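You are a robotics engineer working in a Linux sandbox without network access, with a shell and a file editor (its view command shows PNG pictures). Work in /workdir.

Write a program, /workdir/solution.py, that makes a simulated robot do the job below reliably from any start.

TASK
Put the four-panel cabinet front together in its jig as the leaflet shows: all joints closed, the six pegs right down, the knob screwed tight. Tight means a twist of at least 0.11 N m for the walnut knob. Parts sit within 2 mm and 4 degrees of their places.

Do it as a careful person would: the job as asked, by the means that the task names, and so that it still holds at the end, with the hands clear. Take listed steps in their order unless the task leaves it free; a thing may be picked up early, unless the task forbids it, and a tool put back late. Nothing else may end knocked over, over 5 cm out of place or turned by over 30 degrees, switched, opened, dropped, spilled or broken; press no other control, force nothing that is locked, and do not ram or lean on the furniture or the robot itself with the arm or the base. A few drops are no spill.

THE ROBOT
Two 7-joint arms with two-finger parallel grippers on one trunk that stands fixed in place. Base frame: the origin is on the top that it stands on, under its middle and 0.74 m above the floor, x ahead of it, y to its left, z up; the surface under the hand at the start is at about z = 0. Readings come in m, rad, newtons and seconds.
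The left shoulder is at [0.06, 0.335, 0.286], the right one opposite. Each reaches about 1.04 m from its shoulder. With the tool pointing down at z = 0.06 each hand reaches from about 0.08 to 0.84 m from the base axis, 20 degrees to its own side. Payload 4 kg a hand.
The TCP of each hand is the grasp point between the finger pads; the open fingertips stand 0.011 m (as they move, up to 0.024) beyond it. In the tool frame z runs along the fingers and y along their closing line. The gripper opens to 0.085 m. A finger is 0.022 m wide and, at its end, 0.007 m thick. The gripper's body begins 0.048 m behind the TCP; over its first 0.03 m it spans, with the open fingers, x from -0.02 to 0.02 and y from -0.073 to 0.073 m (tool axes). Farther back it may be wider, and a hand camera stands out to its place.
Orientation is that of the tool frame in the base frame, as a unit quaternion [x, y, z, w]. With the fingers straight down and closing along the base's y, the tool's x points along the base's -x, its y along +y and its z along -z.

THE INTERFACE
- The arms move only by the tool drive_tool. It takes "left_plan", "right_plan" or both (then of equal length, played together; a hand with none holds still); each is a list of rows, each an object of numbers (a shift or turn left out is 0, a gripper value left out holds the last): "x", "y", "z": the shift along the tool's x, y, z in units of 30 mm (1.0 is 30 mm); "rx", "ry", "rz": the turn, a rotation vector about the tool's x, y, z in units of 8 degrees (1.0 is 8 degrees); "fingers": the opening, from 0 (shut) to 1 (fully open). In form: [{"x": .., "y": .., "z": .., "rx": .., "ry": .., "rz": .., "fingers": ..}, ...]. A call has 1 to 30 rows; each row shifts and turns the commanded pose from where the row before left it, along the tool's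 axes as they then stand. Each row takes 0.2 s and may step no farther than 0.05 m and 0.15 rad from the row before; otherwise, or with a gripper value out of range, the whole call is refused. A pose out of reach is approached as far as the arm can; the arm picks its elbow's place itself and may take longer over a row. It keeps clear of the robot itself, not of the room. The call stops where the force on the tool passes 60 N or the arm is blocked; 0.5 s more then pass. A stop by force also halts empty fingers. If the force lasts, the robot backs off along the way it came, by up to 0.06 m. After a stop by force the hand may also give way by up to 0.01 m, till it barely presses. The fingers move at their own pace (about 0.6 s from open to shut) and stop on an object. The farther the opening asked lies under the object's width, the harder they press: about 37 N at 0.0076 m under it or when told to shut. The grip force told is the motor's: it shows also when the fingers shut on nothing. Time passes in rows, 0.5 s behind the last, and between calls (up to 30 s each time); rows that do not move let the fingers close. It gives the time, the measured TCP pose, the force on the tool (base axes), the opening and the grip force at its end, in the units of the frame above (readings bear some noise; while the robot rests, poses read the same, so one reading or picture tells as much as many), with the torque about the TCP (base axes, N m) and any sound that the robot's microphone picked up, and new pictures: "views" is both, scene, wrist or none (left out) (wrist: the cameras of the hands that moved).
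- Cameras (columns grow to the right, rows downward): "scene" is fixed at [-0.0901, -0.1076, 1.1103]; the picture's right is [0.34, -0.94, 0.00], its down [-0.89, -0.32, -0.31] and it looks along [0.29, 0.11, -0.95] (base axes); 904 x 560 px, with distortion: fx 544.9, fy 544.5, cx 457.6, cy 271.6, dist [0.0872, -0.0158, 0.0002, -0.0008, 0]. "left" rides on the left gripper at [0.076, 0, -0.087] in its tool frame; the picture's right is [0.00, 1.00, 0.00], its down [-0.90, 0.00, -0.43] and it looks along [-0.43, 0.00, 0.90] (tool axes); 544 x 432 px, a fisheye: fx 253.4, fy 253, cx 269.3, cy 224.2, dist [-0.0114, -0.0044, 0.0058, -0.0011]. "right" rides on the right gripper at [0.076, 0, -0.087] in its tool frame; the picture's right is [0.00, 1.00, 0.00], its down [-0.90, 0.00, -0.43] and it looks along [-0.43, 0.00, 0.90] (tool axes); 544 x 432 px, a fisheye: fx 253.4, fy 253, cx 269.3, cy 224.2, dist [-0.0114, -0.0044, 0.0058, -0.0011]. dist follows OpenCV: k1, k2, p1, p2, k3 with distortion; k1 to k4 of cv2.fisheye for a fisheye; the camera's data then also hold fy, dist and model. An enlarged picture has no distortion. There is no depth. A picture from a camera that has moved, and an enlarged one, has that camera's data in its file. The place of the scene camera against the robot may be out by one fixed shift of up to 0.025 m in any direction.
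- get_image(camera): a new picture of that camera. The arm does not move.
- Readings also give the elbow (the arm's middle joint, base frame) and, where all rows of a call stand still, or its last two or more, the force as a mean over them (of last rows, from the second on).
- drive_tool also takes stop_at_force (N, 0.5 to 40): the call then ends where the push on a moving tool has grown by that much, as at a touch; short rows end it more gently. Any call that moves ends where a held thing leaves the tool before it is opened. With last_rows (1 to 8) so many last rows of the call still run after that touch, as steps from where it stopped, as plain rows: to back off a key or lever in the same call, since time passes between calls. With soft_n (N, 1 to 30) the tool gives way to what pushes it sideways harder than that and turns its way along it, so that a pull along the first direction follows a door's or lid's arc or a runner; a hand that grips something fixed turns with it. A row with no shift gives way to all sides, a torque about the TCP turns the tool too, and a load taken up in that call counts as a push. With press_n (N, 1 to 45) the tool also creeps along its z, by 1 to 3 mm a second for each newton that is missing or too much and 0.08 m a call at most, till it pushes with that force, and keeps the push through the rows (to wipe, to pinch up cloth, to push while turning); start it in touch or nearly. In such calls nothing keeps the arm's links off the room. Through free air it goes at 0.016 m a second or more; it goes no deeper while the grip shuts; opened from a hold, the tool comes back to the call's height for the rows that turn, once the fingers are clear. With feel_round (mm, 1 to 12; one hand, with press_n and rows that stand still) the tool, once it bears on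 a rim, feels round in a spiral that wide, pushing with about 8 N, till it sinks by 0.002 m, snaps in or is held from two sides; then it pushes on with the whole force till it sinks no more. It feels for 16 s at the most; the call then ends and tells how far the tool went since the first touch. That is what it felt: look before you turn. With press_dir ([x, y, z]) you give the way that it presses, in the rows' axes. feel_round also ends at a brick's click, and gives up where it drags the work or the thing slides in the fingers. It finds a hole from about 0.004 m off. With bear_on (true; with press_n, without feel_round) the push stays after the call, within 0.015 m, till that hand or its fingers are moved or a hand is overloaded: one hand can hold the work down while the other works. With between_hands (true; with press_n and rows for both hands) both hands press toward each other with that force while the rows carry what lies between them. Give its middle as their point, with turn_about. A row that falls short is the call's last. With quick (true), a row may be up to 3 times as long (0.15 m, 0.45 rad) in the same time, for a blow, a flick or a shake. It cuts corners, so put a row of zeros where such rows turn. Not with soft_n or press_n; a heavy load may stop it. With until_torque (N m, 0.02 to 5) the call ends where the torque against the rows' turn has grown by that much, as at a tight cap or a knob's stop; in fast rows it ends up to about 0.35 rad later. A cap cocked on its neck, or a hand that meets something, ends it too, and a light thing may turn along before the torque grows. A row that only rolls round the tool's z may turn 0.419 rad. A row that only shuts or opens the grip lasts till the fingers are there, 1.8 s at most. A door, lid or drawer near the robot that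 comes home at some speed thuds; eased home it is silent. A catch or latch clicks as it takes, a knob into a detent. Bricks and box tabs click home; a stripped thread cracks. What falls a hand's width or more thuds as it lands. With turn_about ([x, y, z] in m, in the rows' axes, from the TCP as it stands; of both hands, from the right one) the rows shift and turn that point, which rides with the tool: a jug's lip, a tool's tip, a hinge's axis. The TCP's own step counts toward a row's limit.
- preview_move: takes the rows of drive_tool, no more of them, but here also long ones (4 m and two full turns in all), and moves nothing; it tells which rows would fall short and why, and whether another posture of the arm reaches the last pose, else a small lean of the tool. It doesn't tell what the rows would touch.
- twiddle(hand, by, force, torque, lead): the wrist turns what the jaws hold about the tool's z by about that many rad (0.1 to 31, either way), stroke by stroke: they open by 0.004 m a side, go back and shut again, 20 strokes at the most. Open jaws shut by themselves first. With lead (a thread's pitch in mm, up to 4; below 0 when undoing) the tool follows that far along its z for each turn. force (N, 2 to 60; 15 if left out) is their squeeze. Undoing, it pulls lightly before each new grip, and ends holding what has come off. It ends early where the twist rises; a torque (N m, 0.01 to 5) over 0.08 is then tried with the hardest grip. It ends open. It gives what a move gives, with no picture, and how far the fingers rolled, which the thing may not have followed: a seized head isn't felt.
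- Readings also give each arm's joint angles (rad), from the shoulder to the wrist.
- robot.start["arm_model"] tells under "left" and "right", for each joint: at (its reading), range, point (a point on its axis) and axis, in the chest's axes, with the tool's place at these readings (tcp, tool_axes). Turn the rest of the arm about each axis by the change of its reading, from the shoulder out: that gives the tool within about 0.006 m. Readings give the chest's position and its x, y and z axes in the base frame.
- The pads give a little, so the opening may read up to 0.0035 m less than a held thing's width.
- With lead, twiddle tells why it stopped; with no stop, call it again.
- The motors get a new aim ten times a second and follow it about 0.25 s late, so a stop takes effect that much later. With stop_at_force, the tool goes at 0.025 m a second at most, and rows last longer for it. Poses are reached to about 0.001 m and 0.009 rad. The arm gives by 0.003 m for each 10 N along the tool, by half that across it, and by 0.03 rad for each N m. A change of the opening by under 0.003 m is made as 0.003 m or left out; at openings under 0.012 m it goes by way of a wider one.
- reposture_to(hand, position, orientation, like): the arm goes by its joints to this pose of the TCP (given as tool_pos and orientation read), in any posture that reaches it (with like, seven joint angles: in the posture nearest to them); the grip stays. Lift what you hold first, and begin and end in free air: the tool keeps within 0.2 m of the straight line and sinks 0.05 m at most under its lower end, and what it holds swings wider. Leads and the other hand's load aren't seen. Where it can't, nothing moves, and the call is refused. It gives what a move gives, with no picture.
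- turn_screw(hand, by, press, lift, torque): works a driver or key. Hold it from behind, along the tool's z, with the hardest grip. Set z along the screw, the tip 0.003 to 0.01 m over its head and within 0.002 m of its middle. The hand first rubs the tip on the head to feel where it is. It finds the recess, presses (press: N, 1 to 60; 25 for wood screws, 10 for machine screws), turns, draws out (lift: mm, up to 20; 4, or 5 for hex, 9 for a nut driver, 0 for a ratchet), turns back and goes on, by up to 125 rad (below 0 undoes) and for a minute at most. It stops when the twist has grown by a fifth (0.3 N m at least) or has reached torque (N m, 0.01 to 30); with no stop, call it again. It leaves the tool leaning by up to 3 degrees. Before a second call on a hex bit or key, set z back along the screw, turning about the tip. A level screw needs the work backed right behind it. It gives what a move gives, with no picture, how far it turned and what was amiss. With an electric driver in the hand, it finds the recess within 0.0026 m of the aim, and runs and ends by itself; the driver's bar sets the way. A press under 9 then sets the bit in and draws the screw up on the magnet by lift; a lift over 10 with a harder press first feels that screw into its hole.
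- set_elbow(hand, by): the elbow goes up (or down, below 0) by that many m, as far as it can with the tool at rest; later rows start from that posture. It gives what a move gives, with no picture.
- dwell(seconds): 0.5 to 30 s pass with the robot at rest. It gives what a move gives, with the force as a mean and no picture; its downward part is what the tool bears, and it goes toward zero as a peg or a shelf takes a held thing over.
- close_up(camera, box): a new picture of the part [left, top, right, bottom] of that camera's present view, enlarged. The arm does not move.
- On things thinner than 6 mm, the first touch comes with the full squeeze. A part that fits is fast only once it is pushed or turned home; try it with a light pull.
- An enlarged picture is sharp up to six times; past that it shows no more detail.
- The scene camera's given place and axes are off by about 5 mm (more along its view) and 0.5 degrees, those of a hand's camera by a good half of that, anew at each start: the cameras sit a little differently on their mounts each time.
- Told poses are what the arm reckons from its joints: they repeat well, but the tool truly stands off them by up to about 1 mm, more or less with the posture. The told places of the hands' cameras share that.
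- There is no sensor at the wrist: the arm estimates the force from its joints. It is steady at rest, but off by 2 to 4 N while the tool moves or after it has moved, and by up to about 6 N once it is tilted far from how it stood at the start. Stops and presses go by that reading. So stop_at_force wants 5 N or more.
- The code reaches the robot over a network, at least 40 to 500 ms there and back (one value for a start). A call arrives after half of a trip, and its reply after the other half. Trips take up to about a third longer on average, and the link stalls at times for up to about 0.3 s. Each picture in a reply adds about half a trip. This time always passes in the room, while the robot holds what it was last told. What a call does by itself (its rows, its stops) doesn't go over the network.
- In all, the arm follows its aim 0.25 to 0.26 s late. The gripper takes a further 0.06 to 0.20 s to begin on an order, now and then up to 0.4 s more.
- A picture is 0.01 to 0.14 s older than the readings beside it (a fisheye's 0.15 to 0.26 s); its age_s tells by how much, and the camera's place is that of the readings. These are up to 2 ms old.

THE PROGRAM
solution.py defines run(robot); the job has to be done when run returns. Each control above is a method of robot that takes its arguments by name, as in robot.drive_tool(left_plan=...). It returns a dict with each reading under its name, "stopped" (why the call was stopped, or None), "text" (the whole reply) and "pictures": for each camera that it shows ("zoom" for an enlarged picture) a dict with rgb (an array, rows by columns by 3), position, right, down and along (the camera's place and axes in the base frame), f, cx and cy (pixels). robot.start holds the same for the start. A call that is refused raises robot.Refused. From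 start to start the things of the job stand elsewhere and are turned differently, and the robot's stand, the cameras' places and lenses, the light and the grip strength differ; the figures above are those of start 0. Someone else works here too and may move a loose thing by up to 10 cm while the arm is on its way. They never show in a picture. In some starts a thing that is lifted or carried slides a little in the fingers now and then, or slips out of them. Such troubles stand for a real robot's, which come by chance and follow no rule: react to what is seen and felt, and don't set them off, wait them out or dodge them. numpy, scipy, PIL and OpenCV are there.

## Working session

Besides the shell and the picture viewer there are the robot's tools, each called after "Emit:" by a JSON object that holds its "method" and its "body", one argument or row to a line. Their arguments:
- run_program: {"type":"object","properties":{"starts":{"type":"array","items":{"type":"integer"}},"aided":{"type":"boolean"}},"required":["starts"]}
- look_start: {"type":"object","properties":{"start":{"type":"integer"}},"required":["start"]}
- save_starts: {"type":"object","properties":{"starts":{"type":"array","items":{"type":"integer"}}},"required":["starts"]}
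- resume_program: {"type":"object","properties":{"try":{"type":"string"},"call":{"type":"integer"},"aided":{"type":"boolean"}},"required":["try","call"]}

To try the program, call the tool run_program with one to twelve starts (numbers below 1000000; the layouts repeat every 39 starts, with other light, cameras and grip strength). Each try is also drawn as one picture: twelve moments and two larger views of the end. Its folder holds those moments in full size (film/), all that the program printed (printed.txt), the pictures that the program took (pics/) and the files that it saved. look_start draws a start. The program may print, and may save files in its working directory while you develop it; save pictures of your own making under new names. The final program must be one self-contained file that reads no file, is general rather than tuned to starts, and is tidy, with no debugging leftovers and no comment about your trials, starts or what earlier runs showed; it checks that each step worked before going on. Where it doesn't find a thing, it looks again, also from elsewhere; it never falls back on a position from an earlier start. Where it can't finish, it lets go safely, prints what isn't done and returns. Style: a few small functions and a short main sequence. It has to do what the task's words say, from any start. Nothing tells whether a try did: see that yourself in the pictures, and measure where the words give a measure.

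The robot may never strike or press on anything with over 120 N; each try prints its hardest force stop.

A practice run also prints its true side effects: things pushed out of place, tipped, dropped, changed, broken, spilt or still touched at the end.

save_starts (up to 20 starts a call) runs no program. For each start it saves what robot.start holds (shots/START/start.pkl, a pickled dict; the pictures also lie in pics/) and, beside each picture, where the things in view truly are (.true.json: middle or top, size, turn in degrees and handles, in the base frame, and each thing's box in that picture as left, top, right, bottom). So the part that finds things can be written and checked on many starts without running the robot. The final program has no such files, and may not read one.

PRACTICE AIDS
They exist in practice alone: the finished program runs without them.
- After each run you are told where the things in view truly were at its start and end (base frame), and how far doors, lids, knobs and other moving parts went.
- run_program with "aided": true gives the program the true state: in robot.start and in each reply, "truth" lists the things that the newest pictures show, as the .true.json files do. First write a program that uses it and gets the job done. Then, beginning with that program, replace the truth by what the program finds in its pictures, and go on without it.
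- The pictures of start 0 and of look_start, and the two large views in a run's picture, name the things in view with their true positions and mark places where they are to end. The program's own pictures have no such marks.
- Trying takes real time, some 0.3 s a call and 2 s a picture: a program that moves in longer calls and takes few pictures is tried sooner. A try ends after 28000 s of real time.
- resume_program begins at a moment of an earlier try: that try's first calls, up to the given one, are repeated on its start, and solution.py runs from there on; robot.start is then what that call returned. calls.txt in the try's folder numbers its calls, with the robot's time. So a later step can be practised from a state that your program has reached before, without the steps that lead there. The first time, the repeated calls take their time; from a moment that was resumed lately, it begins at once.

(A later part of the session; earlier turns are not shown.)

```bash
cd /workdir && cat src/g_assemble.py src/h_fasten.py src/z_main.py; cat dev_log.py mk.sh
```

```text
# ---------------------------------------------------------------- the frame and its panels

@dataclass
class Seat:
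    """A part's lane in the jig, and the x at which it is set down, to which the fingers slide and then push it, and of its home."""
    name: str
    y: float
    yaw: float
    entry: float
    release: float
    push: float
    home: float

    def frame(self, jig, x, aside=0., turn=0.):
        return jig @ pose(x, self.y + aside, BOARD, self.yaw + turn)


# Parts that have a stop are pushed towards a point beyond it. Muntins and outer panels float in their grooves.
SEATS = [Seat('plain stile', 0, 90, 70, 92, 126, 110),
         *(Seat(name, y, yaw, 12, 51, 57, 41) for name, y, yaw in (('middle rail', 0, 0), ('end rail', 114, 180), ('end rail', -114, 0))),
         *(Seat(name, y, 90, *stages) for name, *stages in (('panel', -65, 48, 89, 73), ('muntin', -50, 14, 41.5, 41), ('panel', -65, -16, 8.5, 9))
           for y in (57, -57)),
         Seat('knob stile', 0, -90, -60, -50, -12, -28)]

# Parts that fill their gaps go in askew, as (x, aside, turn): one corner first, then along that side of the gap
# until the other corner is in as well. A panel first eases the middle rail aside with its inner corner.
ASKEW = {'plain stile': ((78, -3, 0), (85.5, -3, -2.5), (85.5, 3, -2.5), (91, 2.5, 0)),
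         'muntin': ((-30, 0, 0), (-28, -2, -4), (-22.5, -2, -4), (-22.5, 3, -4), (-17.5, 2, -1)),
         'panel': ((-66, 2, 6), (-60, 2, 6), (-60, -5, 6), (-66, -2, 3), (-66, -2, -6), (-60, -2, -6), (-60, 5, -6), (-55, 1, 0))}


def entries(bench, seat):
    """The frames in which a part may be set down before its lane; an end rail keeps off the side block there."""
    aside = -5 * np.sign(seat.y) * (seat.name == 'end rail')
    turns = (0, 180) if seat.name in ('middle rail', 'panel', 'muntin') else (0,)
    return [seat.frame(bench.jig.frame, seat.entry, aside, turn) for turn in turns]


def way_in(seat, jig):
    """The frames that a held part goes through into its lane."""
    stations, out = ((seat.entry + 3, 0, 0), *ASKEW.get(seat.name, ()), (seat.release, 0, 0)), np.sign(seat.y) or 1
    return [seat.frame(jig, x, aside * out, turn * out) for x, aside, turn in stations]


def progress(bench, part, seat):
    """The jig's x of a part that lies in or before its lane, else None."""
    for turn in range(len(entries(bench, seat))):
        frame = part.frame @ pose(yaw=180 * turn)
        x, y, _ = carry(inv(bench.jig.frame), frame[:3, 3])
        if abs(y - seat.y) < 12 and seat.entry - 15 < x < seat.home + 5 and abs(wrapped(yaw_of(inv(bench.jig.frame) @ frame) - seat.yaw)) < 10:
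            part.frame = frame
            return x
    return None


def slide_in(bench, part, seat):
    """Grips the part that lies before its lane and slides it in as far as the fingers have room; returns the arm."""
    frames = [part.frame, *way_in(seat, bench.jig.frame)[:-1], seat.frame(bench.jig.frame, min(seat.release, seat.home))]
    hold = plan_work(bench, part, grips(part), frames)
    arm = hold.arm
    hover(bench, part, hold, frames)
    check_place(bench, arm, part)
    take(part, hold)
    *mouth, release = (frame @ hold.grip for frame in way_in(seat, arm.jig))
    if part.kind in HOLES:
        arm.feel(*mouth, release, force=15, step=3)
    elif arm.feel(*mouth, force=15, step=3):
        # Only when it lies loose on the board is its tongue level with the grooves.
        arm.set_fingers(arm.opening + 4)
        arm.feel(release, force=15, step=5)
    reached = arm.measured @ inv(hold.grip)
    part.frame = pose(*reached[:2, 3], BOARD, yaw_of(reached))
    let_go(arm, hold.opening)
    print('SLID', seat.name, (inv(arm.jig) @ reached)[:3, 3])  # dev
    if (progress(bench, part, seat) or seat.entry) < min(seat.release, seat.home) - 5:
        raise Trouble(f'the {seat.name} caught on its way in')
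    return arm


def push_home(bench, part, seat):
    """Pushes the part along its lane with shut fingers; returns the arm."""
    back = np.max(SHAPES[part.kind], (0, 2))[int(part.kind != 'rail')] + (11.5 if part.kind in ('panel', 'rail') else 12.3)
    pushes = [(abs(tilt) / 12, inv(pose(yaw=seat.yaw)) @ pose(-back) @ grip_pose(0, 0, 3.5, yaw, tilt), 0)
              for yaw in (90, -90) for tilt in TILTS[:5]]
    start = progress(bench, part, seat) - 5
    frames = [seat.frame(bench.jig.frame, x) for x in (start, seat.home)]
    hold = plan_work(bench, part, pushes, frames)
    arm = hold.arm
    hover(bench, part, hold, frames)
    part.frame = seat.frame(arm.jig, start)
    come_down(part, hold)
    arm.feel(seat.frame(arm.jig, seat.push) @ hold.grip, force=20, step=3)
    reached = (inv(arm.jig) @ arm.measured @ inv(hold.grip))[0, 3]
    print('PUSH', seat.name, 'reached', round(reached - seat.home, 2))  # dev
    part.frame = seat.frame(arm.jig, min(reached, seat.home))
    back_off = seat.frame(arm.jig, reached - 4) @ hold.grip
    arm.drive(straight(arm.aim, back_off, pose(z=26) @ back_off, pose(35) @ approach(back_off)[0]), 0, 0, 0, 85)
    return arm


def short_of_home(bench, arm, part, seat):
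    """How far a picture shows the rear edge of a part in its lane to be short of home."""
    view = look(bench, arm, part.corners())
    rear, _ = np.min(carry(inv(arm.jig), part.corners()), axis=0)[:2]
    edges = np.c_[outline(part.kind), np.ones(len(outline(part.kind)))]
    edges = edges[(carry(inv(arm.jig) @ part.frame, edges[:, :3])[:, 0] < rear + 1) & (edges[:, 3:5] @ part.frame[0, :2] < -.9)]
    edges = edges[view.sees(carry(part.frame, edges[:, :3]))]
    frames = np.array([pose(x) @ part.frame for x in np.arange(-6, 6, .1)])
    scores = contrasts(view, frames, edges, .6).mean(1)
    print('REAR', seat.name, round(scores.max(), 1), round(carry(inv(arm.jig), frames[np.argmax(scores), :3, 3])[0] - seat.home, 2), len(edges))  # dev
    if not scores.max() > 2:
        raise Lost(part, 'is not in its lane')
    part.frame = frames[np.argmax(scores)]
    return seat.home - carry(inv(arm.jig), part.frame[:3, 3])[0]


def close_up_joints(bench, part, seat):
    if short_of_home(bench, push_home(bench, part, seat), part, seat) > 3.5:
        raise Trouble(f'the {seat.name} did not go home')


def install(bench, seat):
    """Fetches a part for the seat, unless one is already on its way there, and works it home."""
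    identify(bench)
    parts = bench.loose(seat.name)
    part = next((part for part in parts if progress(bench, part, seat) is not None), None)
    if part is None:
        part = handiest(bench, parts, entries(bench, seat))
        shift(bench, part, *plan_fetch(bench, part, entries(bench, seat)))
    arm = slide_in(bench, part, seat) if progress(bench, part, seat) < min(seat.release, seat.home) - 5 else None
    if not (arm and part.kind == 'rail' and short_of_home(bench, arm, part, seat) < 1.5):
        close_up_joints(bench, part, seat)
    part.fitted = True


# ---------------------------------------------------------------- the pegs and the knob

def upright(part, place):
    """Frames that stand a round part at a place, turned any way; for a fallen peg, on either end."""
    ends = [pose(0, 0, 21, 0, tilt) @ pose(z=-4) for tilt in (90, -90)] if part.kind == 'fallen peg' else [pose()]
    return [pose(*place, yaw) @ end for yaw in range(0, 360, 30) for end in ends]


def is_at(part, place):
    return part.kind in ROUND and norm(part.frame[:2, 3] - place[:2]) < 6


def bring_over(bench, part, place, foot, find, tilts):
    """Fetches a round part and holds it over the hole or stud that find sees near the place; returns its hold and goal."""
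    hold, goal = plan_fetch(bench, part, upright(part, (*place[:2], foot)), tilts)
    bring(bench, part, hold, goal)
    view = look(bench, hold.arm, around(place, 14))
    print('FOUND', find(view, place) - place)  # dev
    return hold, pose(*(find(view, place) - place)[:2]) @ goal


def lower_onto(hold, goal, force):
    """Lowers the held part towards the goal until it touches; returns how far above the goal it has stayed."""
    down = goal @ hold.grip
    go(hold.arm, pose(z=26) @ down)
    hold.arm.feel(pose(z=-1) @ down, force=force, step=1.5)
    return hold.arm.measured[2, 3] - down[2, 3]


def press_down(bench, part, force):
    """Presses on a round part's top with shut fingers; returns how far that stands above where it should."""
    hold = plan_work(bench, part, touches(part, SHAPES[part.kind][0][2][1] + 18), [part.frame])
    arm, down = hold.arm, pose(z=-18) @ part.frame @ hold.grip
    hover(bench, part, hold, [part.frame])
    look(bench, arm, around(part.corners(), 25))  # dev
    come_down(part, hold)
    arm.feel(pose(z=-14) @ down, force=force, step=2)
    height = arm.measured[2, 3] - down[2, 3]
    print('TOP', part.kind, height)  # dev
    let_go(arm, 0)
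    if height < -4:
        raise Lost(part, 'does not stand in its place')
    return height


def set_peg(bench, peg, hole):
    """Sets the peg into the hole, feeling round for it where it lands on the rim."""
    tilts = (45, -45) if peg.kind == 'fallen peg' else TILTS[:5]
    hold, goal = bring_over(bench, peg, hole, PEG_FOOT, find_hole, tilts)
    arm = hold.arm
    with carrying(bench, peg, hold):
        height = lower_onto(hold, goal, 12)
        print('PEG height', height)  # dev
        if height > 4:
            arm.drive([arm.aim] * 3, press_n=10, feel_round=5, press_dir=(-arm.aim[2, :3]).tolist())
            arm.aim, height = arm.measured, (arm.measured - goal @ hold.grip)[2, 3]
            print('PEG height', height)  # dev
        if height > 12:
            raise Trouble('a peg did not find its hole')
    peg.kind, peg.frame = 'peg', pose(*(goal @ pose(z=4))[:2, 3], PEG_FOOT)
    let_go(arm, hold.opening)


def drive_peg(bench, hole):
    pegs = bench.loose('peg', 'fallen peg')
    peg = min(pegs, key=lambda peg: (not is_at(peg, hole), peg.kind == 'peg', norm(peg.frame[:3, 3] - hole)))
    if not is_at(peg, hole):
        set_peg(bench, peg, hole)
    if press_down(bench, peg, 15) > 3:
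        close_up_joints(bench, bench.named('knob stile'), SEATS[-1])
        raise Trouble('a peg did not go right down')
    peg.fitted = True


def screw_knob(bench):
    """Sets the knob on its stud, screws it on until the twist has risen well past tight, and feels that it is down."""
    knob, stud = bench.named('knob'), carry(bench.named('knob stile').frame, STUD)
    if is_at(knob, stud):
        hold = plan_work(bench, knob, grips(knob, TILTS[:1]), [knob.frame])
        hover(bench, knob, hold, [knob.frame])
        take(knob, hold)
    else:
        hold, goal = bring_over(bench, knob, stud, stud[2], lambda view, place: find_stud(view, place)[0], TILTS[:1])
        with carrying(bench, knob, hold):
            height = lower_onto(hold, goal, 6)
            print('KNOB height', height)  # dev
        knob.frame = goal
    arm = hold.arm
    for _ in range(3):
        arm.order('twiddle', hand=arm.name, by=22, force=20, torque=.18, lead=1)
        arm.aim, stop = arm.measured, arm.reply['stopped'] or ''
        print('KNOB height', (arm.measured - knob.frame @ hold.grip)[2, 3], stop)  # dev
        look(bench, arm, around(stud, 25))  # dev
        if stop:
            break
    let_go(arm, hold.opening)
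    if press_down(bench, knob, 12) > 3 or 'rose to the torque' not in stop:
        raise Trouble('the knob is not tight')
    knob.fitted = True


# ---------------------------------------------------------------- the job

def look_round(bench):
    """Finds all the parts, and how the hands' cameras sit."""
    views = []
    for arm in bench.arms[::-1]:
        views += survey(bench, arm)
        calibrate(bench, arm)
    for view in views:
        view.camera = view.tool @ view.arm.mount
    counts = {'rack': 1, 'stile': 2, 'rail': 3, 'muntin': 2, 'panel': 4, 'knob': 1, 'peg': 6}
    bench.parts = [Part(kind) for kind, count in counts.items() for _ in range(count)]
    if find_parts(bench, views):
        views += [view for arm in bench.arms for view in survey(bench, arm, 50)]
        for part in find_parts(bench, views):
            raise Trouble(f'a {part.kind} is not to be found')
    find_pegs(bench)
    if bench.loose('fallen peg'):
        raise Trouble('not all pegs are to be seen in the rack')


def clear_hands(bench):
    """Lets go of whatever a hand still holds, lowering it first until it rests, and takes the hands up."""
    for arm in bench.arms:
        if 3 < arm.opening < 60 and arm.reply[arm.name + '_grasp_force'] > 5:
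            arm.feel(pose(z=30 - arm.aim[2, 3]) @ arm.aim)
        if arm.opening < 80 or arm.aim[2, 3] < 85:
            let_go(arm, arm.opening + 10)


def persist(bench, step, *details):
    """Does a step; where it goes wrong, lets go, seeks what is lost and starts over."""
    lost = None
    for tries_left in reversed(range(5)):
        try:
            if lost:
                relocate(bench, lost)
            return step(bench, *details)
        except Trouble as trouble:
            clear_hands(bench)
            if not tries_left:
                raise
            print(f'{trouble}; trying again')
            lost = trouble.part if isinstance(trouble, Lost) else None


def assemble(bench):
    for seat in SEATS:
        persist(bench, install, seat)
    for name in ('plain stile', 'knob stile'):
        for hole in carry(bench.named(name).frame, HOLES['stile']):
            persist(bench, drive_peg, hole)
    persist(bench, screw_knob)
    persist(bench, close_up_joints, bench.named('knob stile'), SEATS[-1])


def run(robot):
    bench = Bench(robot, [Arm(robot, name) for name in ('left', 'right')])
    try:
        views = [View(bench, arm, robot.start['pictures'][arm.name]) for arm in bench.arms]
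        bench.jig = find_jig(bench, views)
        bench.leaflet = find_leaflet(bench, views)
        persist(bench, look_round)
        assemble(bench)
        print('The cabinet front is together.')
    except Trouble as trouble:
        left = [part.name or part.kind for part in bench.parts if not part.fitted and part.kind != 'rack']
        print(f'Not done, because {trouble}. Not fitted: {", ".join(left) or "nothing"}.')


# ================= DEV ONLY =================
import pickle, time, traceback, inspect, copy
np.set_printoptions(precision=2, suppress=True, linewidth=220)
DEV = dict(calls=0, truth=None, views=0, clock=0)
class Proxy:
    def __init__(s, r): s.r = r; s.start = r.start; s.Refused = r.Refused; DEV['truth'] = r.start.get('truth')
    def __getattr__(s, n):
        f = getattr(s.r, n)
        def g(**k):
            DEV['calls'] += 1
            r = f(**k)
            if r.get('pictures'): DEV['truth'] = r.get('truth')
            DEV['clock'] = r.get('clock', DEV['clock'])
            if n in ('twiddle',) or 'feel_round' in k: print('   TEXT', DEV['clock'], ' | '.join(l for l in r['text'].split('\n') if not l.startswith(('left_', 'right_', 'chest', 'clock')))[:500])
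            elif n == 'drive_tool' and ('short' in r.get('text', '') or 'reach' in r.get('text', '')): print('   SHORT', ' | '.join(l for l in r['text'].split('\n') if not l.startswith(('left_', 'right_', 'chest', 'clock')))[:400])
            elif 'sound' in r or 'heard' in r.get('text', ''): print('   SOUND', r.get('sound'), r['text'][:200].replace('\n', ' | '))
            return r
        return g
_view_init, _drive, _reposture, _measure, _persist, _run = View.__init__, Arm.drive, Arm.reposture, measure, persist, run
def _vi(self, bench, arm, picture):
    _view_init(self, bench, arm, picture)
    self.tag = '/'.join(f.function for f in inspect.stack()[1:8] if f.function[0] not in '<_')
    self.n = DEV['views']; DEV['views'] += 1; self.truth = DEV['truth']
    rec = dict(arm=arm.name, tint=arm.tint, armjig=arm.jig, picture=picture, tool=self.tool, camera=self.camera, opening=self.opening, blockers=self.blockers, tag=self.tag, truth=self.truth, leaflet=bench.leaflet,
               clock=DEV['clock'], jig=None if bench.jig is None else bench.jig.frame.copy(), parts=[(p.kind, p.name, None if p.frame is None else p.frame.copy(), p.fitted) for p in bench.parts])
    with open('views.pkl', 'ab') as f: pickle.dump(rec, f)
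    print(f'  VIEW {self.n} call {DEV["calls"]} {self.tag}')
View.__init__ = _vi
def _dr(self, poses, *opening, **k):
    lim = self.limits; self.limits = lim + [-1, 1]
    pred = self.follow(self.joints, poses); self.limits = lim
    ok = _drive(self, poses, *opening, **k)
    sh, tu = between(poses[-1], self.measured)
    who = [f.function for f in inspect.stack()[1:4]]
    print(f"  {DEV['calls']:4d} {self.reply['clock']:6.1f} {self.name[0]} {who[0][:9]:9s} {who[1][:9]:9s} n{len(poses):2d} to {poses[-1][:3, 3].round(1)} err {poses[-1][:3, :3] @ sh} {(poses[-1][:3, :3] @ tu * 1000).round()} dq {np.abs(pred[-1] - self.joints).max() if pred else -1:.2f} w {self.opening:.1f} F {self.force.round(1)} {(self.reply['stopped'] or '')[:60]}")
    return ok
Arm.drive = _dr
_sf = Arm.set_fingers
def _sfl(self, opening):
    _sf(self, opening)
    sh, tu = between(self.aim, self.measured)
    print(f"  {DEV['calls']:4d} {self.reply['clock']:6.1f} {self.name[0]} fingers {opening:.1f} err {self.aim[:3, :3] @ sh} w {self.opening:.1f} F {self.force.round(1)} {(self.reply['stopped'] or '')[:60]}")
Arm.set_fingers = _sfl
def _rp(self, joints, *a):
    q0 = self.joints
    ok = _reposture(self, joints, *a)
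    print(f"  {DEV['calls']:4d} {self.reply['clock']:6.1f} {self.name[0]} REPOSTURE {q0} -> {joints} got {self.joints} {self.reply['stopped'] or ''}")
    return ok
Arm.reposture = _rp
def true_of(view, part):
    things = view.truth['things'] if isinstance(view.truth, dict) else view.truth or []
    c = [t for t in things if part.kind.split()[-1] in t['name'].split()[-1] or part.kind == 'muntin' and 'muntin' in t['name']]
    return min(c, key=lambda t: norm(np.multiply(t['centre'][:2], 1000) - part.frame[:2, 3])) if c else None
def measure(bench, view, part, *a, **k):
    b = part.frame
    r = _measure(bench, view, part, *a, **k)
    t = true_of(view, part)
    e = '' if t is None else f"| {t['name']} off {part.frame[:2, 3] - np.multiply(t['centre'][:2], 1000)} {wrapped(yaw_of(part.frame) - t['yaw'] - 90 * (part.kind == 'rail')):.1f} z {t['foot_top_z']} tilt {t['tilt']}"
    j = inv(bench.jig.frame) @ part.frame
    print(f'  MEASURE v{view.n} {part.kind} {part.name} {r} moved {part.frame[:2, 3] - b[:2, 3]} {wrapped(yaw_of(part.frame) - yaw_of(b)):.1f} jig {j[:2, 3]} {yaw_of(j):.1f} {e}')
    return r
_soh = short_of_home
def short_of_home(bench, arm, part, seat):
    r = _soh(bench, arm, part, seat)
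    import types
    t = true_of(types.SimpleNamespace(truth=DEV['truth']), part)
    if t: print('   TRUE', t['name'], t['centre'], t['yaw'], 'x-home', round(t['centre'][0] * 1000 - 311.7 - seat.home, 1))
    return r
def dump(bench, name):
    st = dict(arms=[{k: v for k, v in a.__dict__.items() if k not in ('robot', 'reply')} for a in bench.arms], jig=bench.jig.frame, leaflet=bench.leaflet,
              parts=[p.__dict__ for p in bench.parts], calls=DEV['calls'], lens={a.name: {k: (v if k != 'rgb' else v.shape) for k, v in bench.robot.start['pictures'][a.name].items()} for a in bench.arms})
    pickle.dump(st, open(f'state_{DEV["calls"]}.pkl', 'wb'))
def persist(bench, step, *place):
    print(f'STEP {step.__name__} call {DEV["calls"]} clock {DEV["clock"]}', *[f'{p.name} {p.y}' for p in place if isinstance(p, Seat)])
    dump(bench, step.__name__)
    return _persist(bench, step, *place)
def run(robot):
    try:
        _run(Proxy(robot))
    except Exception:
        print(traceback.format_exc())
    print('END clock', DEV['clock'], 'calls', DEV['calls'], 'cpu', time.process_time())
    print(' ' * 2500)
#!/bin/bash
# mk.sh [dev files...]; with none, the final program
cd /workdir
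if [ $# = 0 ]; then cat src/*.py | grep -v '  # dev$' > solution.py; else cat src/*.py "$@" > solution.py; fi
python3 -m py_compile solution.py && wc -l solution.py; date
```

```bash
cd /workdir && cat tmp/t21.py tmp/t22.py tmp/mock.py tmp/t14.py tmp/sub.py; ls runs | tail -30
```

```text
import sys,re;sys.path.insert(0,'tmp');from mock import *
load(globals())
for d in sorted(glob.glob(f'runs/{sys.argv[1]}_start*')):
    run=d[5:];V=read_views(run,globals());rows={'left':[],'right':[]}
    for l in open(d+'/printed.txt'):
        m=re.match(r'  MEASURE v(\d+) .* True moved.* off \[ *(\S+) +(\S+) *\].*tilt 0$',l.rstrip())
        if m and 'check_place' in V[int(m[1])].tag and 'knob' not in l.split('True')[0].replace('knob stile',''):
            v=V[int(m[1])];e=np.array([float(m[2]),float(m[3])])
            if np.abs(e).max()<8: rows[v.arm.name].append((v,e))
    for n,r in rows.items():
        if len(r)<6: continue
        A=np.vstack([np.c_[v.tool[:2,:2],np.eye(2)] for v,e in r]);y=np.concatenate([e for v,e in r])
        x=np.linalg.lstsq(np.vstack([A,.2*np.eye(4)]),np.r_[y,0,0,0,0],rcond=None)[0];res=(y-A@x)
        v=r[0][0];s,t=between(MOUNT,inv(v.tool)@v.camera)
        print(f'{run:12s}',n[0],len(r),'tool',x[:2].round(1),'base',x[2:].round(1),'res',res.std().round(2),np.abs(res).max().round(1),'mount',(MOUNT[:3,:3]@s).round(1),(MOUNT[:3,:3]@t*1000).round(0),'jig',v.armjig[:3,3].round(1),round(yaw_of(v.armjig),2))
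import sys,re;sys.path.insert(0,'tmp');from mock import *
load(globals())
rows=[]
for run in ('014_start69','014_start1'):
  V=read_views(run,globals())
  for name in('right',):
    ws=[v for v in V if v.arm.name==name and v.picture.get('model')=='fisheye'][:4]
    cal=[v for v in V if v.arm.name==name][-1];mount=inv(cal.tool)@cal.camera
    for v in ws[::2]:
        v.camera=mount
        P=grid(pose(11,0,0,0,-90),(-25,25),(-70,70),0,.125)
        im=rgb_at(v,P)
        for y in(-v.opening/2,v.opening/2): cv2.circle(im,(int((y+70)*8),int((finger_reach(v.opening)+25)*8)),3,(0,0,255),-1)
        rows.append(im[100:])
cv2.imwrite('tmp/a.jpg',np.vstack(rows))
"""kinematic mock robot"""
import pickle,sys,glob,time
import numpy as np
class Mock:
    class Refused(Exception): pass
    def __init__(s,start,G):
        s.G=G;s.start=pickle.load(open(f'/workdir/shots/{start}/start.pkl','rb'));s.clock=0;s.rep=0;s.reptime=0;s.calls=0;s.pics=0
        s.arms={n:G['Arm'](s,n) for n in('left','right')}
        for a in s.arms.values(): a.limits=a.limits+a.MARGINS[:,None]*[-1,1]
    def reply(s):
        r=dict(stopped=None,text='',clock=s.clock,pictures={});s.calls+=1
        for n,a in s.arms.items():
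            r[n+'_joint angles']=list(a.joints);r[n+'_width']=a.opening/1000;r[n+'_force']=[0,0,0];r[n+'_tool_pos']=a.aim[:3,3]/1000
            r[n+'_orientation']=s.G['Rotation'].from_matrix(a.aim[:3,:3]).as_quat()
        return r
    def drive_tool(s,**k):
        for n,a in s.arms.items():
            rows=k.get(n+'_plan',[]);assert len(rows)<=30
            for r in rows:
                sh=np.array([r.get(c,0) for c in'xyz'])*30;tu=np.radians([r.get('r'+c,0)*8 for c in'xyz'])
                assert np.linalg.norm(sh)<=50 and np.linalg.norm(tu)<=.15,(sh,tu)
                a.aim=a.aim@s.G['rigid'](sh,tu);q=a.solve(a.joints,a.aim);assert q is not None,(n,a.joints);a.joints=q
                s.clock+=max(.2,np.linalg.norm(sh)/25*('stop_at_force' in k))
                if 'fingers' in r: a.opening=85*r['fingers']
        s.clock+=.8
        return s.reply()
    def reposture_to(s,hand,position,orientation,like):
        a=s.arms[hand];dt=np.abs(a.joints-like).max()/.25+1;s.clock+=dt;s.rep+=1;s.reptime+=dt
        if s.G.get('VERB'): print('   reposture',hand,a.joints.round(2),np.round(like,2))
        a.joints=np.array(like);a.aim=s.G['pose'](*np.multiply(position,1000));a.aim[:3,:3]=s.G['Rotation'].from_quat(orientation).as_matrix()
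        return s.reply()
    def get_image(s,camera): s.pics+=1;s.clock+=.4;return dict(pictures={camera:s.start['pictures'][camera]})
    def close_up(s,camera,box): s.pics+=1;s.clock+=.4;return dict(pictures={'zoom':s.start['pictures'][camera]})
def load(G):
    for f in sorted(glob.glob('/workdir/src/[a-y]_*.py')): exec(compile(open(f).read(),f,'exec'),G)
    np.set_printoptions(precision=2,suppress=True,linewidth=170)
def read_views(run,G):
    import types
    out=[];f=open(f'/workdir/runs/{run}/views.pkl','rb')
    while True:
        try: r=pickle.load(f)
        except EOFError: break
        v=G['View'].__new__(G['View']);v.__dict__.update(r);v.arm=types.SimpleNamespace(name=r['arm']);v.n=len(out);out.append(v)
    return out
def rgb_at(v,P):
    import cv2
    return cv2.remap(v.picture['rgb'],v.pixels(P).astype(np.float32),None,cv2.INTER_LINEAR)[...,::-1].copy()
def true_parts(s,G):
    from truth import truth
    pose=G['pose'];out=[]
    for t in truth(s%39):
        n=t['name'];k=[k for k in('stile','rail','muntin','panel','peg') if k in n][0]
        out.append(G['Part'](k,pose(t['centre'][0]*1000,t['centre'][1]*1000,8*(k=='peg'),t['yaw']+90*(k=='rail')),n))
    return out
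def bench_of(v,G):
    b=G['Bench'](None,[],G['Part']('jig',v.jig),v.leaflet,[G['Part'](k,f,n,fit) for k,n,f,fit in v.parts]);v.arm.tint=v.tint;v.arm.jig=v.armjig
    return b
def things(v): return v.truth['things'] if isinstance(v.truth,dict) else v.truth or []
def centred(v,b,kind,G):
    """the part of this kind nearest to the picture's middle"""
    c=[p for p in b.parts if p.kind==kind];h,w=v.picture['rgb'].shape[:2]
    return min(c,key=lambda p:np.linalg.norm(v.pixels(p.frame[:3,3])-[w/2,h/2]))
import sys;sys.path.insert(0,'tmp');from mock import *
load(globals())
def restore(run,call):
    st=pickle.load(open(f'runs/{run}/state_{call}.pkl','rb'));s=int(run.split('start')[1])%39
    robot=Mock(s,globals());b=Bench(robot,[Arm(robot,n) for n in('left','right')])
    for a,d in zip(b.arms,st['arms']):
        a.__dict__.update(d);m=robot.arms[a.name];m.joints=a.joints;m.aim=a.aim;m.opening=a.opening
    b.jig=Part('jig',st['jig']);b.leaflet=st['leaflet'];b.parts=[Part(**p) for p in st['parts']]
    return b
if __name__=='__main__':
  for run,n,stop in(('013_start18',57,(165.9,-290.6,82.6)),('013_start24',58,(175.8,-317.8,56.2)),('013_start24',61,(86.8,-247.2,26.3))):
    v=read_views(run,globals())[n]
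    b=restore(run,264 if '18' in run else 274)
    arm=[a for a in b.arms if a.name==v.arm.name][0]
    T=v.tool.copy();T[:3,3]=stop
    print(run,T.round(2))
    for w in(62,85):
        hb=hand_balls(w);B=np.c_[carry(T,hb[:,:3]),hb[:,3]]
        print(w,[round(ball_gap(B,a.column),1) for a in b.arms])
    for q in arm.postures(T): print(q, ball_gap(arm.balls(q,62)[4:],b.arms[1].column))
    hb=hand_balls(62);B=np.c_[carry(T,hb[:,:3]),hb[:,3]]
    g=np.array([ball_gap(x[None],b.arms[1].column) for x in B]);print([(hb[i].round().tolist(),round(g[i],1)) for i in np.argsort(g)[:14]])
def sub(p,*pairs):
    s=open(p).read()
    for a,b in pairs:
        assert a in s,(p,a)
        s=s.replace(a,b)
    open(p,'w').write(s)
def cut(p,a,b,new):
    s=open(p).read();i=s.index(a);j=s.index(b,i) if b else len(s)
    open(p,'w').write(s[:i]+new+s[j:])
012_start22
012_start3
012_start30
012_start4
012_start7
012_start9
013_start0
013_start10
013_start13
013_start14
013_start16
013_start18
013_start22
013_start24
013_start30
013_start36
013_start5
013_start7
014_start1
014_start13
014_start2
014_start23
014_start24
014_start3
014_start49
014_start57
014_start6
014_start69
014_start71
014_start75
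```

```bash
cd /workdir && python3 tmp/t21.py 014; python3 tmp/t21.py 013
```

```text
014_start1   l 11 tool [-0.3  0.7] base [-0.4 -0.5] res 0.64 1.5 mount [-1.3  0.7  4.7] [6. 2. 2.] jig [310.2   1.2   0. ] -0.26
014_start1   r 18 tool [0.4 0.4] base [0.3 0.6] res 0.52 1.6 mount [ 4.6 -0.7 -0.3] [-3. -5. -2.] jig [311.8   3.3   0. ] 0.2
014_start13  l 10 tool [-0.6 -0.5] base [-0.2  0.1] res 0.37 0.9 mount [ 2.9  1.4 -1.7] [ 1. -3. -2.] jig [311.5   2.5   0. ] -0.06
014_start13  r 18 tool [-0.5  0.4] base [-0.1 -0.1] res 0.35 1.0 mount [-2.2  1.2  4.8] [ 2. -2. -6.] jig [310.9   1.5   0. ] 0.08
014_start2   r 26 tool [ 0.1 -0. ] base [ 0.1 -0.2] res 0.52 1.6 mount [-0.5  0.4  1. ] [9. 3. 3.] jig [311.1 -97.6   0. ] -0.17
014_start23  l 10 tool [-0.2 -0. ] base [-0.6 -0. ] res 0.29 0.6 mount [ 2.1  1.4 -2.3] [ 0. -0. -3.] jig [310.4   2.9  -0. ] 0.12
014_start23  r 21 tool [-0.3 -0.2] base [-1.   0.4] res 0.51 1.0 mount [ 1.  -0.3 -9.1] [ -4.   1. -10.] jig [309.5   1.7  -0. ] 0.13
014_start24  l 8 tool [-0.1 -0.1] base [-0.4  0.1] res 0.44 1.2 mount [-1.3  1.5  1.1] [ 2.  1. 11.] jig [311.    2.2   0. ] -0.31
014_start24  r 21 tool [-0.5 -0.2] base [-0.4  0.8] res 0.53 1.5 mount [-2.6  0.1 -2.5] [-0. -0. -4.] jig [310.2   2.7  -0. ] 0.17
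014_start3   l 17 tool [ 0.3 -0.6] base [-0.1  0.1] res 0.71 2.4 mount [-0.6  0.8  3.5] [-5. -7.  0.] jig [310.9 102.7  -0. ] -0.34
014_start3   r 10 tool [-0.2 -1.3] base [-0.  -0.7] res 0.53 1.4 mount [ 0.2 -0.5 -2.3] [-1.  0.  2.] jig [310.6 102.6  -0. ] -0.51
014_start49  l 10 tool [-1.1  0. ] base [-0. -0.] res 0.48 1.0 mount [-1.4 -1.6 -1.2] [-2. -3.  1.] jig [310.9   2.7   0. ] -0.15
014_start49  r 11 tool [0.4 0.8] base [ 0.4 -0.5] res 0.41 0.7 mount [-4.  -2.   7.7] [ 3.  2. -4.] jig [312.    1.9   0. ] 0.26
014_start57  l 14 tool [0.2 0.7] base [-0.3  0.4] res 0.44 1.3 mount [ 0.7 -0.  -4.2] [-4.  0. -6.] jig [311.1   1.9   0. ] 0.23
014_start57  r 14 tool [0.  0.5] base [ 0.1 -0.1] res 0.43 1.1 mount [-2.1  1.   1.5] [ 4. -5.  1.] jig [311.7   1.7  -0. ] -0.04
014_start6   l 11 tool [-0.2  0.3] base [0.3 0.2] res 0.44 1.0 mount [-0.9 -1.4  0.2] [-2.  0. -0.] jig [311.6   2.1   0. ] 0.02
014_start6   r 16 tool [0.2 1. ] base [ 0.7 -0.4] res 0.54 1.4 mount [-3.9 -0.2  3.2] [4. 2. 1.] jig [312.8   1.8   0. ] 0.01
014_start69  l 17 tool [0.1 0.4] base [0.3 0.1] res 0.53 1.2 mount [-1.  -1.3 -2.3] [ 8. -5.  7.] jig [311.1   1.7   0. ] -0.29
014_start69  r 13 tool [-0.4  2.4] base [ 0.  -0.2] res 0.5 1.6 mount [-2.   2.4  0.6] [ -2.  -1. -21.] jig [311.    1.1   0. ] 1.38
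014_start71  l 7 tool [-0.6  0.3] base [ 0.4 -0. ] res 0.35 0.6 mount [-3.4  1.4  3.3] [ 3.  5. -2.] jig [311.2 -47.8   0. ] -0.24
014_start71  r 8 tool [0.5 1.6] base [-0.3 -0.3] res 0.62 1.4 mount [2.  0.2 2.5] [  4.  -5. -15.] jig [312.1 -48.4   0. ] 0.71
014_start75  l 10 tool [-0.5  0.3] base [-0.  -0.1] res 0.29 0.6 mount [-0.4  0.2 -1.8] [-3. -3. -0.] jig [311.1   2.1  -0. ] -0.04
014_start75  r 19 tool [-0.8  0.5] base [-0.4 -0.3] res 0.5 1.3 mount [-0.2  5.4 -1.8] [ 6. -6. -2.] jig [310.7   1.4  -0. ] 0.2
013_start0   l 17 tool [-0.1  0.2] base [0.1 0.2] res 0.51 1.1 mount [ 0.9  3.2 -0.6] [-2.  0.  3.] jig [311.7  52.4  -0. ] -0.0
013_start0   r 7 tool [-0.4  1.3] base [-1.   0.5] res 0.48 0.9 mount [-1.2  3.1 -2.8] [ -3.   1. -10.] jig [310.2  52.2  -0. ] 0.2
013_start10  l 7 tool [-0.5 -0.1] base [0.3 0.1] res 0.52 1.1 mount [-0.1  2.2 -4.1] [-0.  1.  5.] jig [311.5   2.4  -0. ] -0.28
013_start10  r 10 tool [-0.6  0.2] base [-0.4 -0.8] res 0.25 0.5 mount [-0.1  0.5 -4.6] [ 3. -1.  5.] jig [310.8   1.   -0. ] -0.26
013_start13  l 10 tool [-0.6 -0.5] base [-0.2 -0. ] res 0.33 0.6 mount [ 3.2  1.4 -1.5] [ 1. -5. -4.] jig [311.5   2.6   0. ] -0.02
013_start13  r 15 tool [-0.7 -0.1] base [ 0.  -0.2] res 0.44 0.8 mount [-2.1  0.9  4.9] [ 2. -3. -0.] jig [310.9   1.9   0. ] -0.26
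013_start14  l 7 tool [-0.3 -0.4] base [-0.1  0.1] res 0.41 0.7 mount [ 5.8  1.1 -3.6] [ 0. -3.  3.] jig [311.2   2.4  -0. ] -0.31
013_start14  r 19 tool [0.1 0.4] base [0.1 0. ] res 0.49 1.4 mount [-0.2 -0.9 -3.8] [2. 3. 0.] jig [312.    1.9  -0. ] -0.07
013_start16  l 6 tool [-0.2  0.7] base [ 0.2 -0.1] res 0.5 1.2 mount [1.1 1.4 2.5] [ 4. -2. -4.] jig [ 311.6 -198.2    0. ] 0.32
013_start16  r 22 tool [-0.4  0.2] base [-0.  -0.2] res 0.59 1.7 mount [-1.2  2.5 -3.7] [-4.  0.  5.] jig [ 311.1 -198.2   -0. ] 0.04
013_start18  l 10 tool [-0.5  0.4] base [ 0. -0.] res 0.72 2.0 mount [-0.9 -0.2 -3.7] [ 0. -1.  5.] jig [311.1   1.5  -0. ] 0.09
013_start18  r 10 tool [-0.4  0.1] base [ 0.4 -0.5] res 0.49 0.9 mount [-0.5  1.1 -0.1] [ 5. -2.  1.] jig [311.6   1.2   0. ] -0.08
013_start22  l 6 tool [-0.6 -0.6] base [-0.4 -0.9] res 0.49 0.7 mount [ 6.1  0.4 -3.4] [ 2. -5. -9.] jig [ 312.1 -198.3   -0. ] 0.09
013_start22  r 19 tool [-0.6 -0. ] base [-0.5 -0. ] res 0.5 1.1 mount [ 2.   1.3 -0.7] [ 6.  3. -4.] jig [ 310.5 -197.9    0. ] -0.1
013_start24  l 7 tool [-0.8 -0.4] base [-0.5 -0.3] res 0.27 0.6 mount [-2.3  1.1  0.9] [2. 3. 6.] jig [310.8   2.4   0. ] -0.11
013_start24  r 21 tool [-0.7  0.2] base [-0.5  0.7] res 0.51 1.2 mount [-2.3  0.7 -2.3] [ 0. -2. -4.] jig [310.2   2.3  -0. ] 0.18
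013_start30  l 10 tool [-0.2  1.3] base [0.5 0.6] res 0.42 0.8 mount [ 4.3  0.9 -0.7] [  2.   1. -10.] jig [312.1   2.1   0. ] 0.51
013_start30  r 8 tool [0.  0.4] base [-0.4 -0.1] res 0.49 1.0 mount [ 1.7 -0.9  3.6] [-7. -3. -2.] jig [311.4   1.8   0. ] 0.06
013_start36  l 9 tool [-0.5 -0.7] base [-0.1 -0.2] res 0.49 1.2 mount [ 3.8 -1.7 -3. ] [-2.  3. 11.] jig [311.3   2.6   0. ] -0.51
013_start36  r 9 tool [-0.5  0.9] base [-0.8 -0.2] res 0.83 1.9 mount [3.8 2.6 5.2] [-3. -5. -1.] jig [311.3   1.4   0. ] -0.04
013_start5   l 11 tool [-1.1  0.6] base [-0.2 -0.4] res 0.47 1.3 mount [-3.7 -3.7 -3.2] [  3.   1. -11.] jig [310.7   2.5   0. ] 0.26
013_start5   r 10 tool [-0.6  0.5] base [-0.1 -0.1] res 0.32 0.7 mount [ 2.7 -0.2 -2.6] [-2.  2.  4.] jig [311.1   1.6  -0. ] 0.1
013_start7   l 7 tool [-0.4  0.2] base [-0.1 -0.2] res 0.28 0.6 mount [-0.3  1.3 -3.5] [0. 1. 1.] jig [311.   2.   0.] 0.04
013_start7   r 17 tool [-0.   0.8] base [0.2 0.5] res 0.61 2.3 mount [ 2.6 -0.5  1.6] [-2. -1. -4.] jig [311.8   2.4   0. ] 0.13
```

```bash
cd /workdir && grep -n "def guides" -A22 tmp/src_013/g_assemble.py; grep -n "def slide_in" -A28 tmp/src_013/g_assemble.py; grep -n "def check_place" -A12 tmp/src_013/f_handle.py
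```

```text
56:def guides(bench, part, seat):
57-    """The holes of fitted parts that mark the mouth of a lane, each as (part, hole)."""
58-    holes = [(carry(inv(bench.jig.frame) @ other.frame, hole), other, hole)
59-             for other in bench.parts if other.fitted for hole in HOLES.get(other.kind, [])]
60-    span = np.ptp(carry(inv(bench.jig.frame), part.corners())[:, 1]) / 2 + 20
61-    holes = [hole for hole in holes if abs(hole[0][1] - seat.y) < span]
62-    return [(other, hole) for place, other, hole in holes if place[0] < min(place[0] for place, _, _ in holes) + 20]
63-
64-
65-def slide_in(bench, part, seat):
66-    """Grips the part that lies before its lane and slides it in as far as the fingers have room; returns the arm."""
67-    frames = [part.frame, *way_in(seat, bench.jig.frame)]
68-    hold = plan_work(bench, part, grips(part), frames[:-1] + [seat.frame(bench.jig.frame, min(seat.release, seat.home))])
69-    arm, marks = hold.arm, guides(bench, part, seat)
70-    hover(bench, part, hold, frames[:-1])
71-    view = check_place(bench, arm, part, [carry(other.frame, hole) for other, hole in marks])
72-    ys = [carry(inv(arm.jig), find_hole(view, carry(other.frame, hole)))[1] for other, hole in marks]
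73-    print('LANE', seat.name, np.array(ys))  # dev
74-    lane = arm.jig @ pose(y=np.mean(ys or [seat.y]) - seat.y)
75-    take(part, hold)
76-    arm.feel(*(frame @ hold.grip for frame in way_in(seat, lane)), force=15, step=3)
77-    reached = arm.measured @ inv(hold.grip)
78-    part.frame = pose(*reached[:2, 3], BOARD, yaw_of(reached))
65:def slide_in(bench, part, seat):
66-    """Grips the part that lies before its lane and slides it in as far as the fingers have room; returns the arm."""
67-    frames = [part.frame, *way_in(seat, bench.jig.frame)]
68-    hold = plan_work(bench, part, grips(part), frames[:-1] + [seat.frame(bench.jig.frame, min(seat.release, seat.home))])
69-    arm, marks = hold.arm, guides(bench, part, seat)
70-    hover(bench, part, hold, frames[:-1])
71-    view = check_place(bench, arm, part, [carry(other.frame, hole) for other, hole in marks])
72-    ys = [carry(inv(arm.jig), find_hole(view, carry(other.frame, hole)))[1] for other, hole in marks]
73-    print('LANE', seat.name, np.array(ys))  # dev
74-    lane = arm.jig @ pose(y=np.mean(ys or [seat.y]) - seat.y)
75-    take(part, hold)
76-    arm.feel(*(frame @ hold.grip for frame in way_in(seat, lane)), force=15, step=3)
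77-    reached = arm.measured @ inv(hold.grip)
78-    part.frame = pose(*reached[:2, 3], BOARD, yaw_of(reached))
79-    let_go(arm, hold.opening)
80-    print('SLID', seat.name, (inv(lane) @ reached)[:3, 3])  # dev
81-    if (progress(bench, part, seat) or seat.entry) < min(seat.release, seat.home) - 5:
82-        raise Trouble(f'the {seat.name} caught on its way in')
83-    return arm
84-
85-
86-def push_home(bench, part, seat):
87-    """Pushes the part with shut fingers: a stile or rail until it stops, one that floats in grooves to its place. Returns the arm."""
88-    back = np.max(SHAPES[part.kind], (0, 2))[int(part.kind != 'rail')] + (11.5 if part.kind in ('panel', 'rail') else 12.3)
89-    pushes = [(abs(tilt) / 12, inv(pose(yaw=seat.yaw)) @ pose(-back) @ grip_pose(0, 0, 3.5, yaw, tilt), 0)
90-              for yaw in (90, -90) for tilt in TILTS[:5]]
91-    start = progress(bench, part, seat) - 5
92-    frames = [seat.frame(bench.jig.frame, x) for x in (start, seat.home)]
93-    hold = plan_work(bench, part, pushes, frames)
125:def check_place(bench, arm, part, landmarks=()):
126-    """Measures the part from where the hand hovers, in a picture that shows the landmarks as well."""
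127-    view = look(bench, arm, np.vstack([part.corners(), *landmarks]))
128-    if not measure(bench, view, part):
129-        raise Lost(part, 'is not where it was thought to be')
130-    return view
131-
132-
133-def come_down(part, hold):
134-    """Takes the hovering hand down to the part."""
135-    arm, (_, above, at) = hold.arm, approach(part.frame @ hold.grip)
136-    if not (arm.drive(straight(arm.aim, above), hold.opening) and arm.feel(at)):
137-        raise Lost(part, 'or something else was in the way of the fingers')
```

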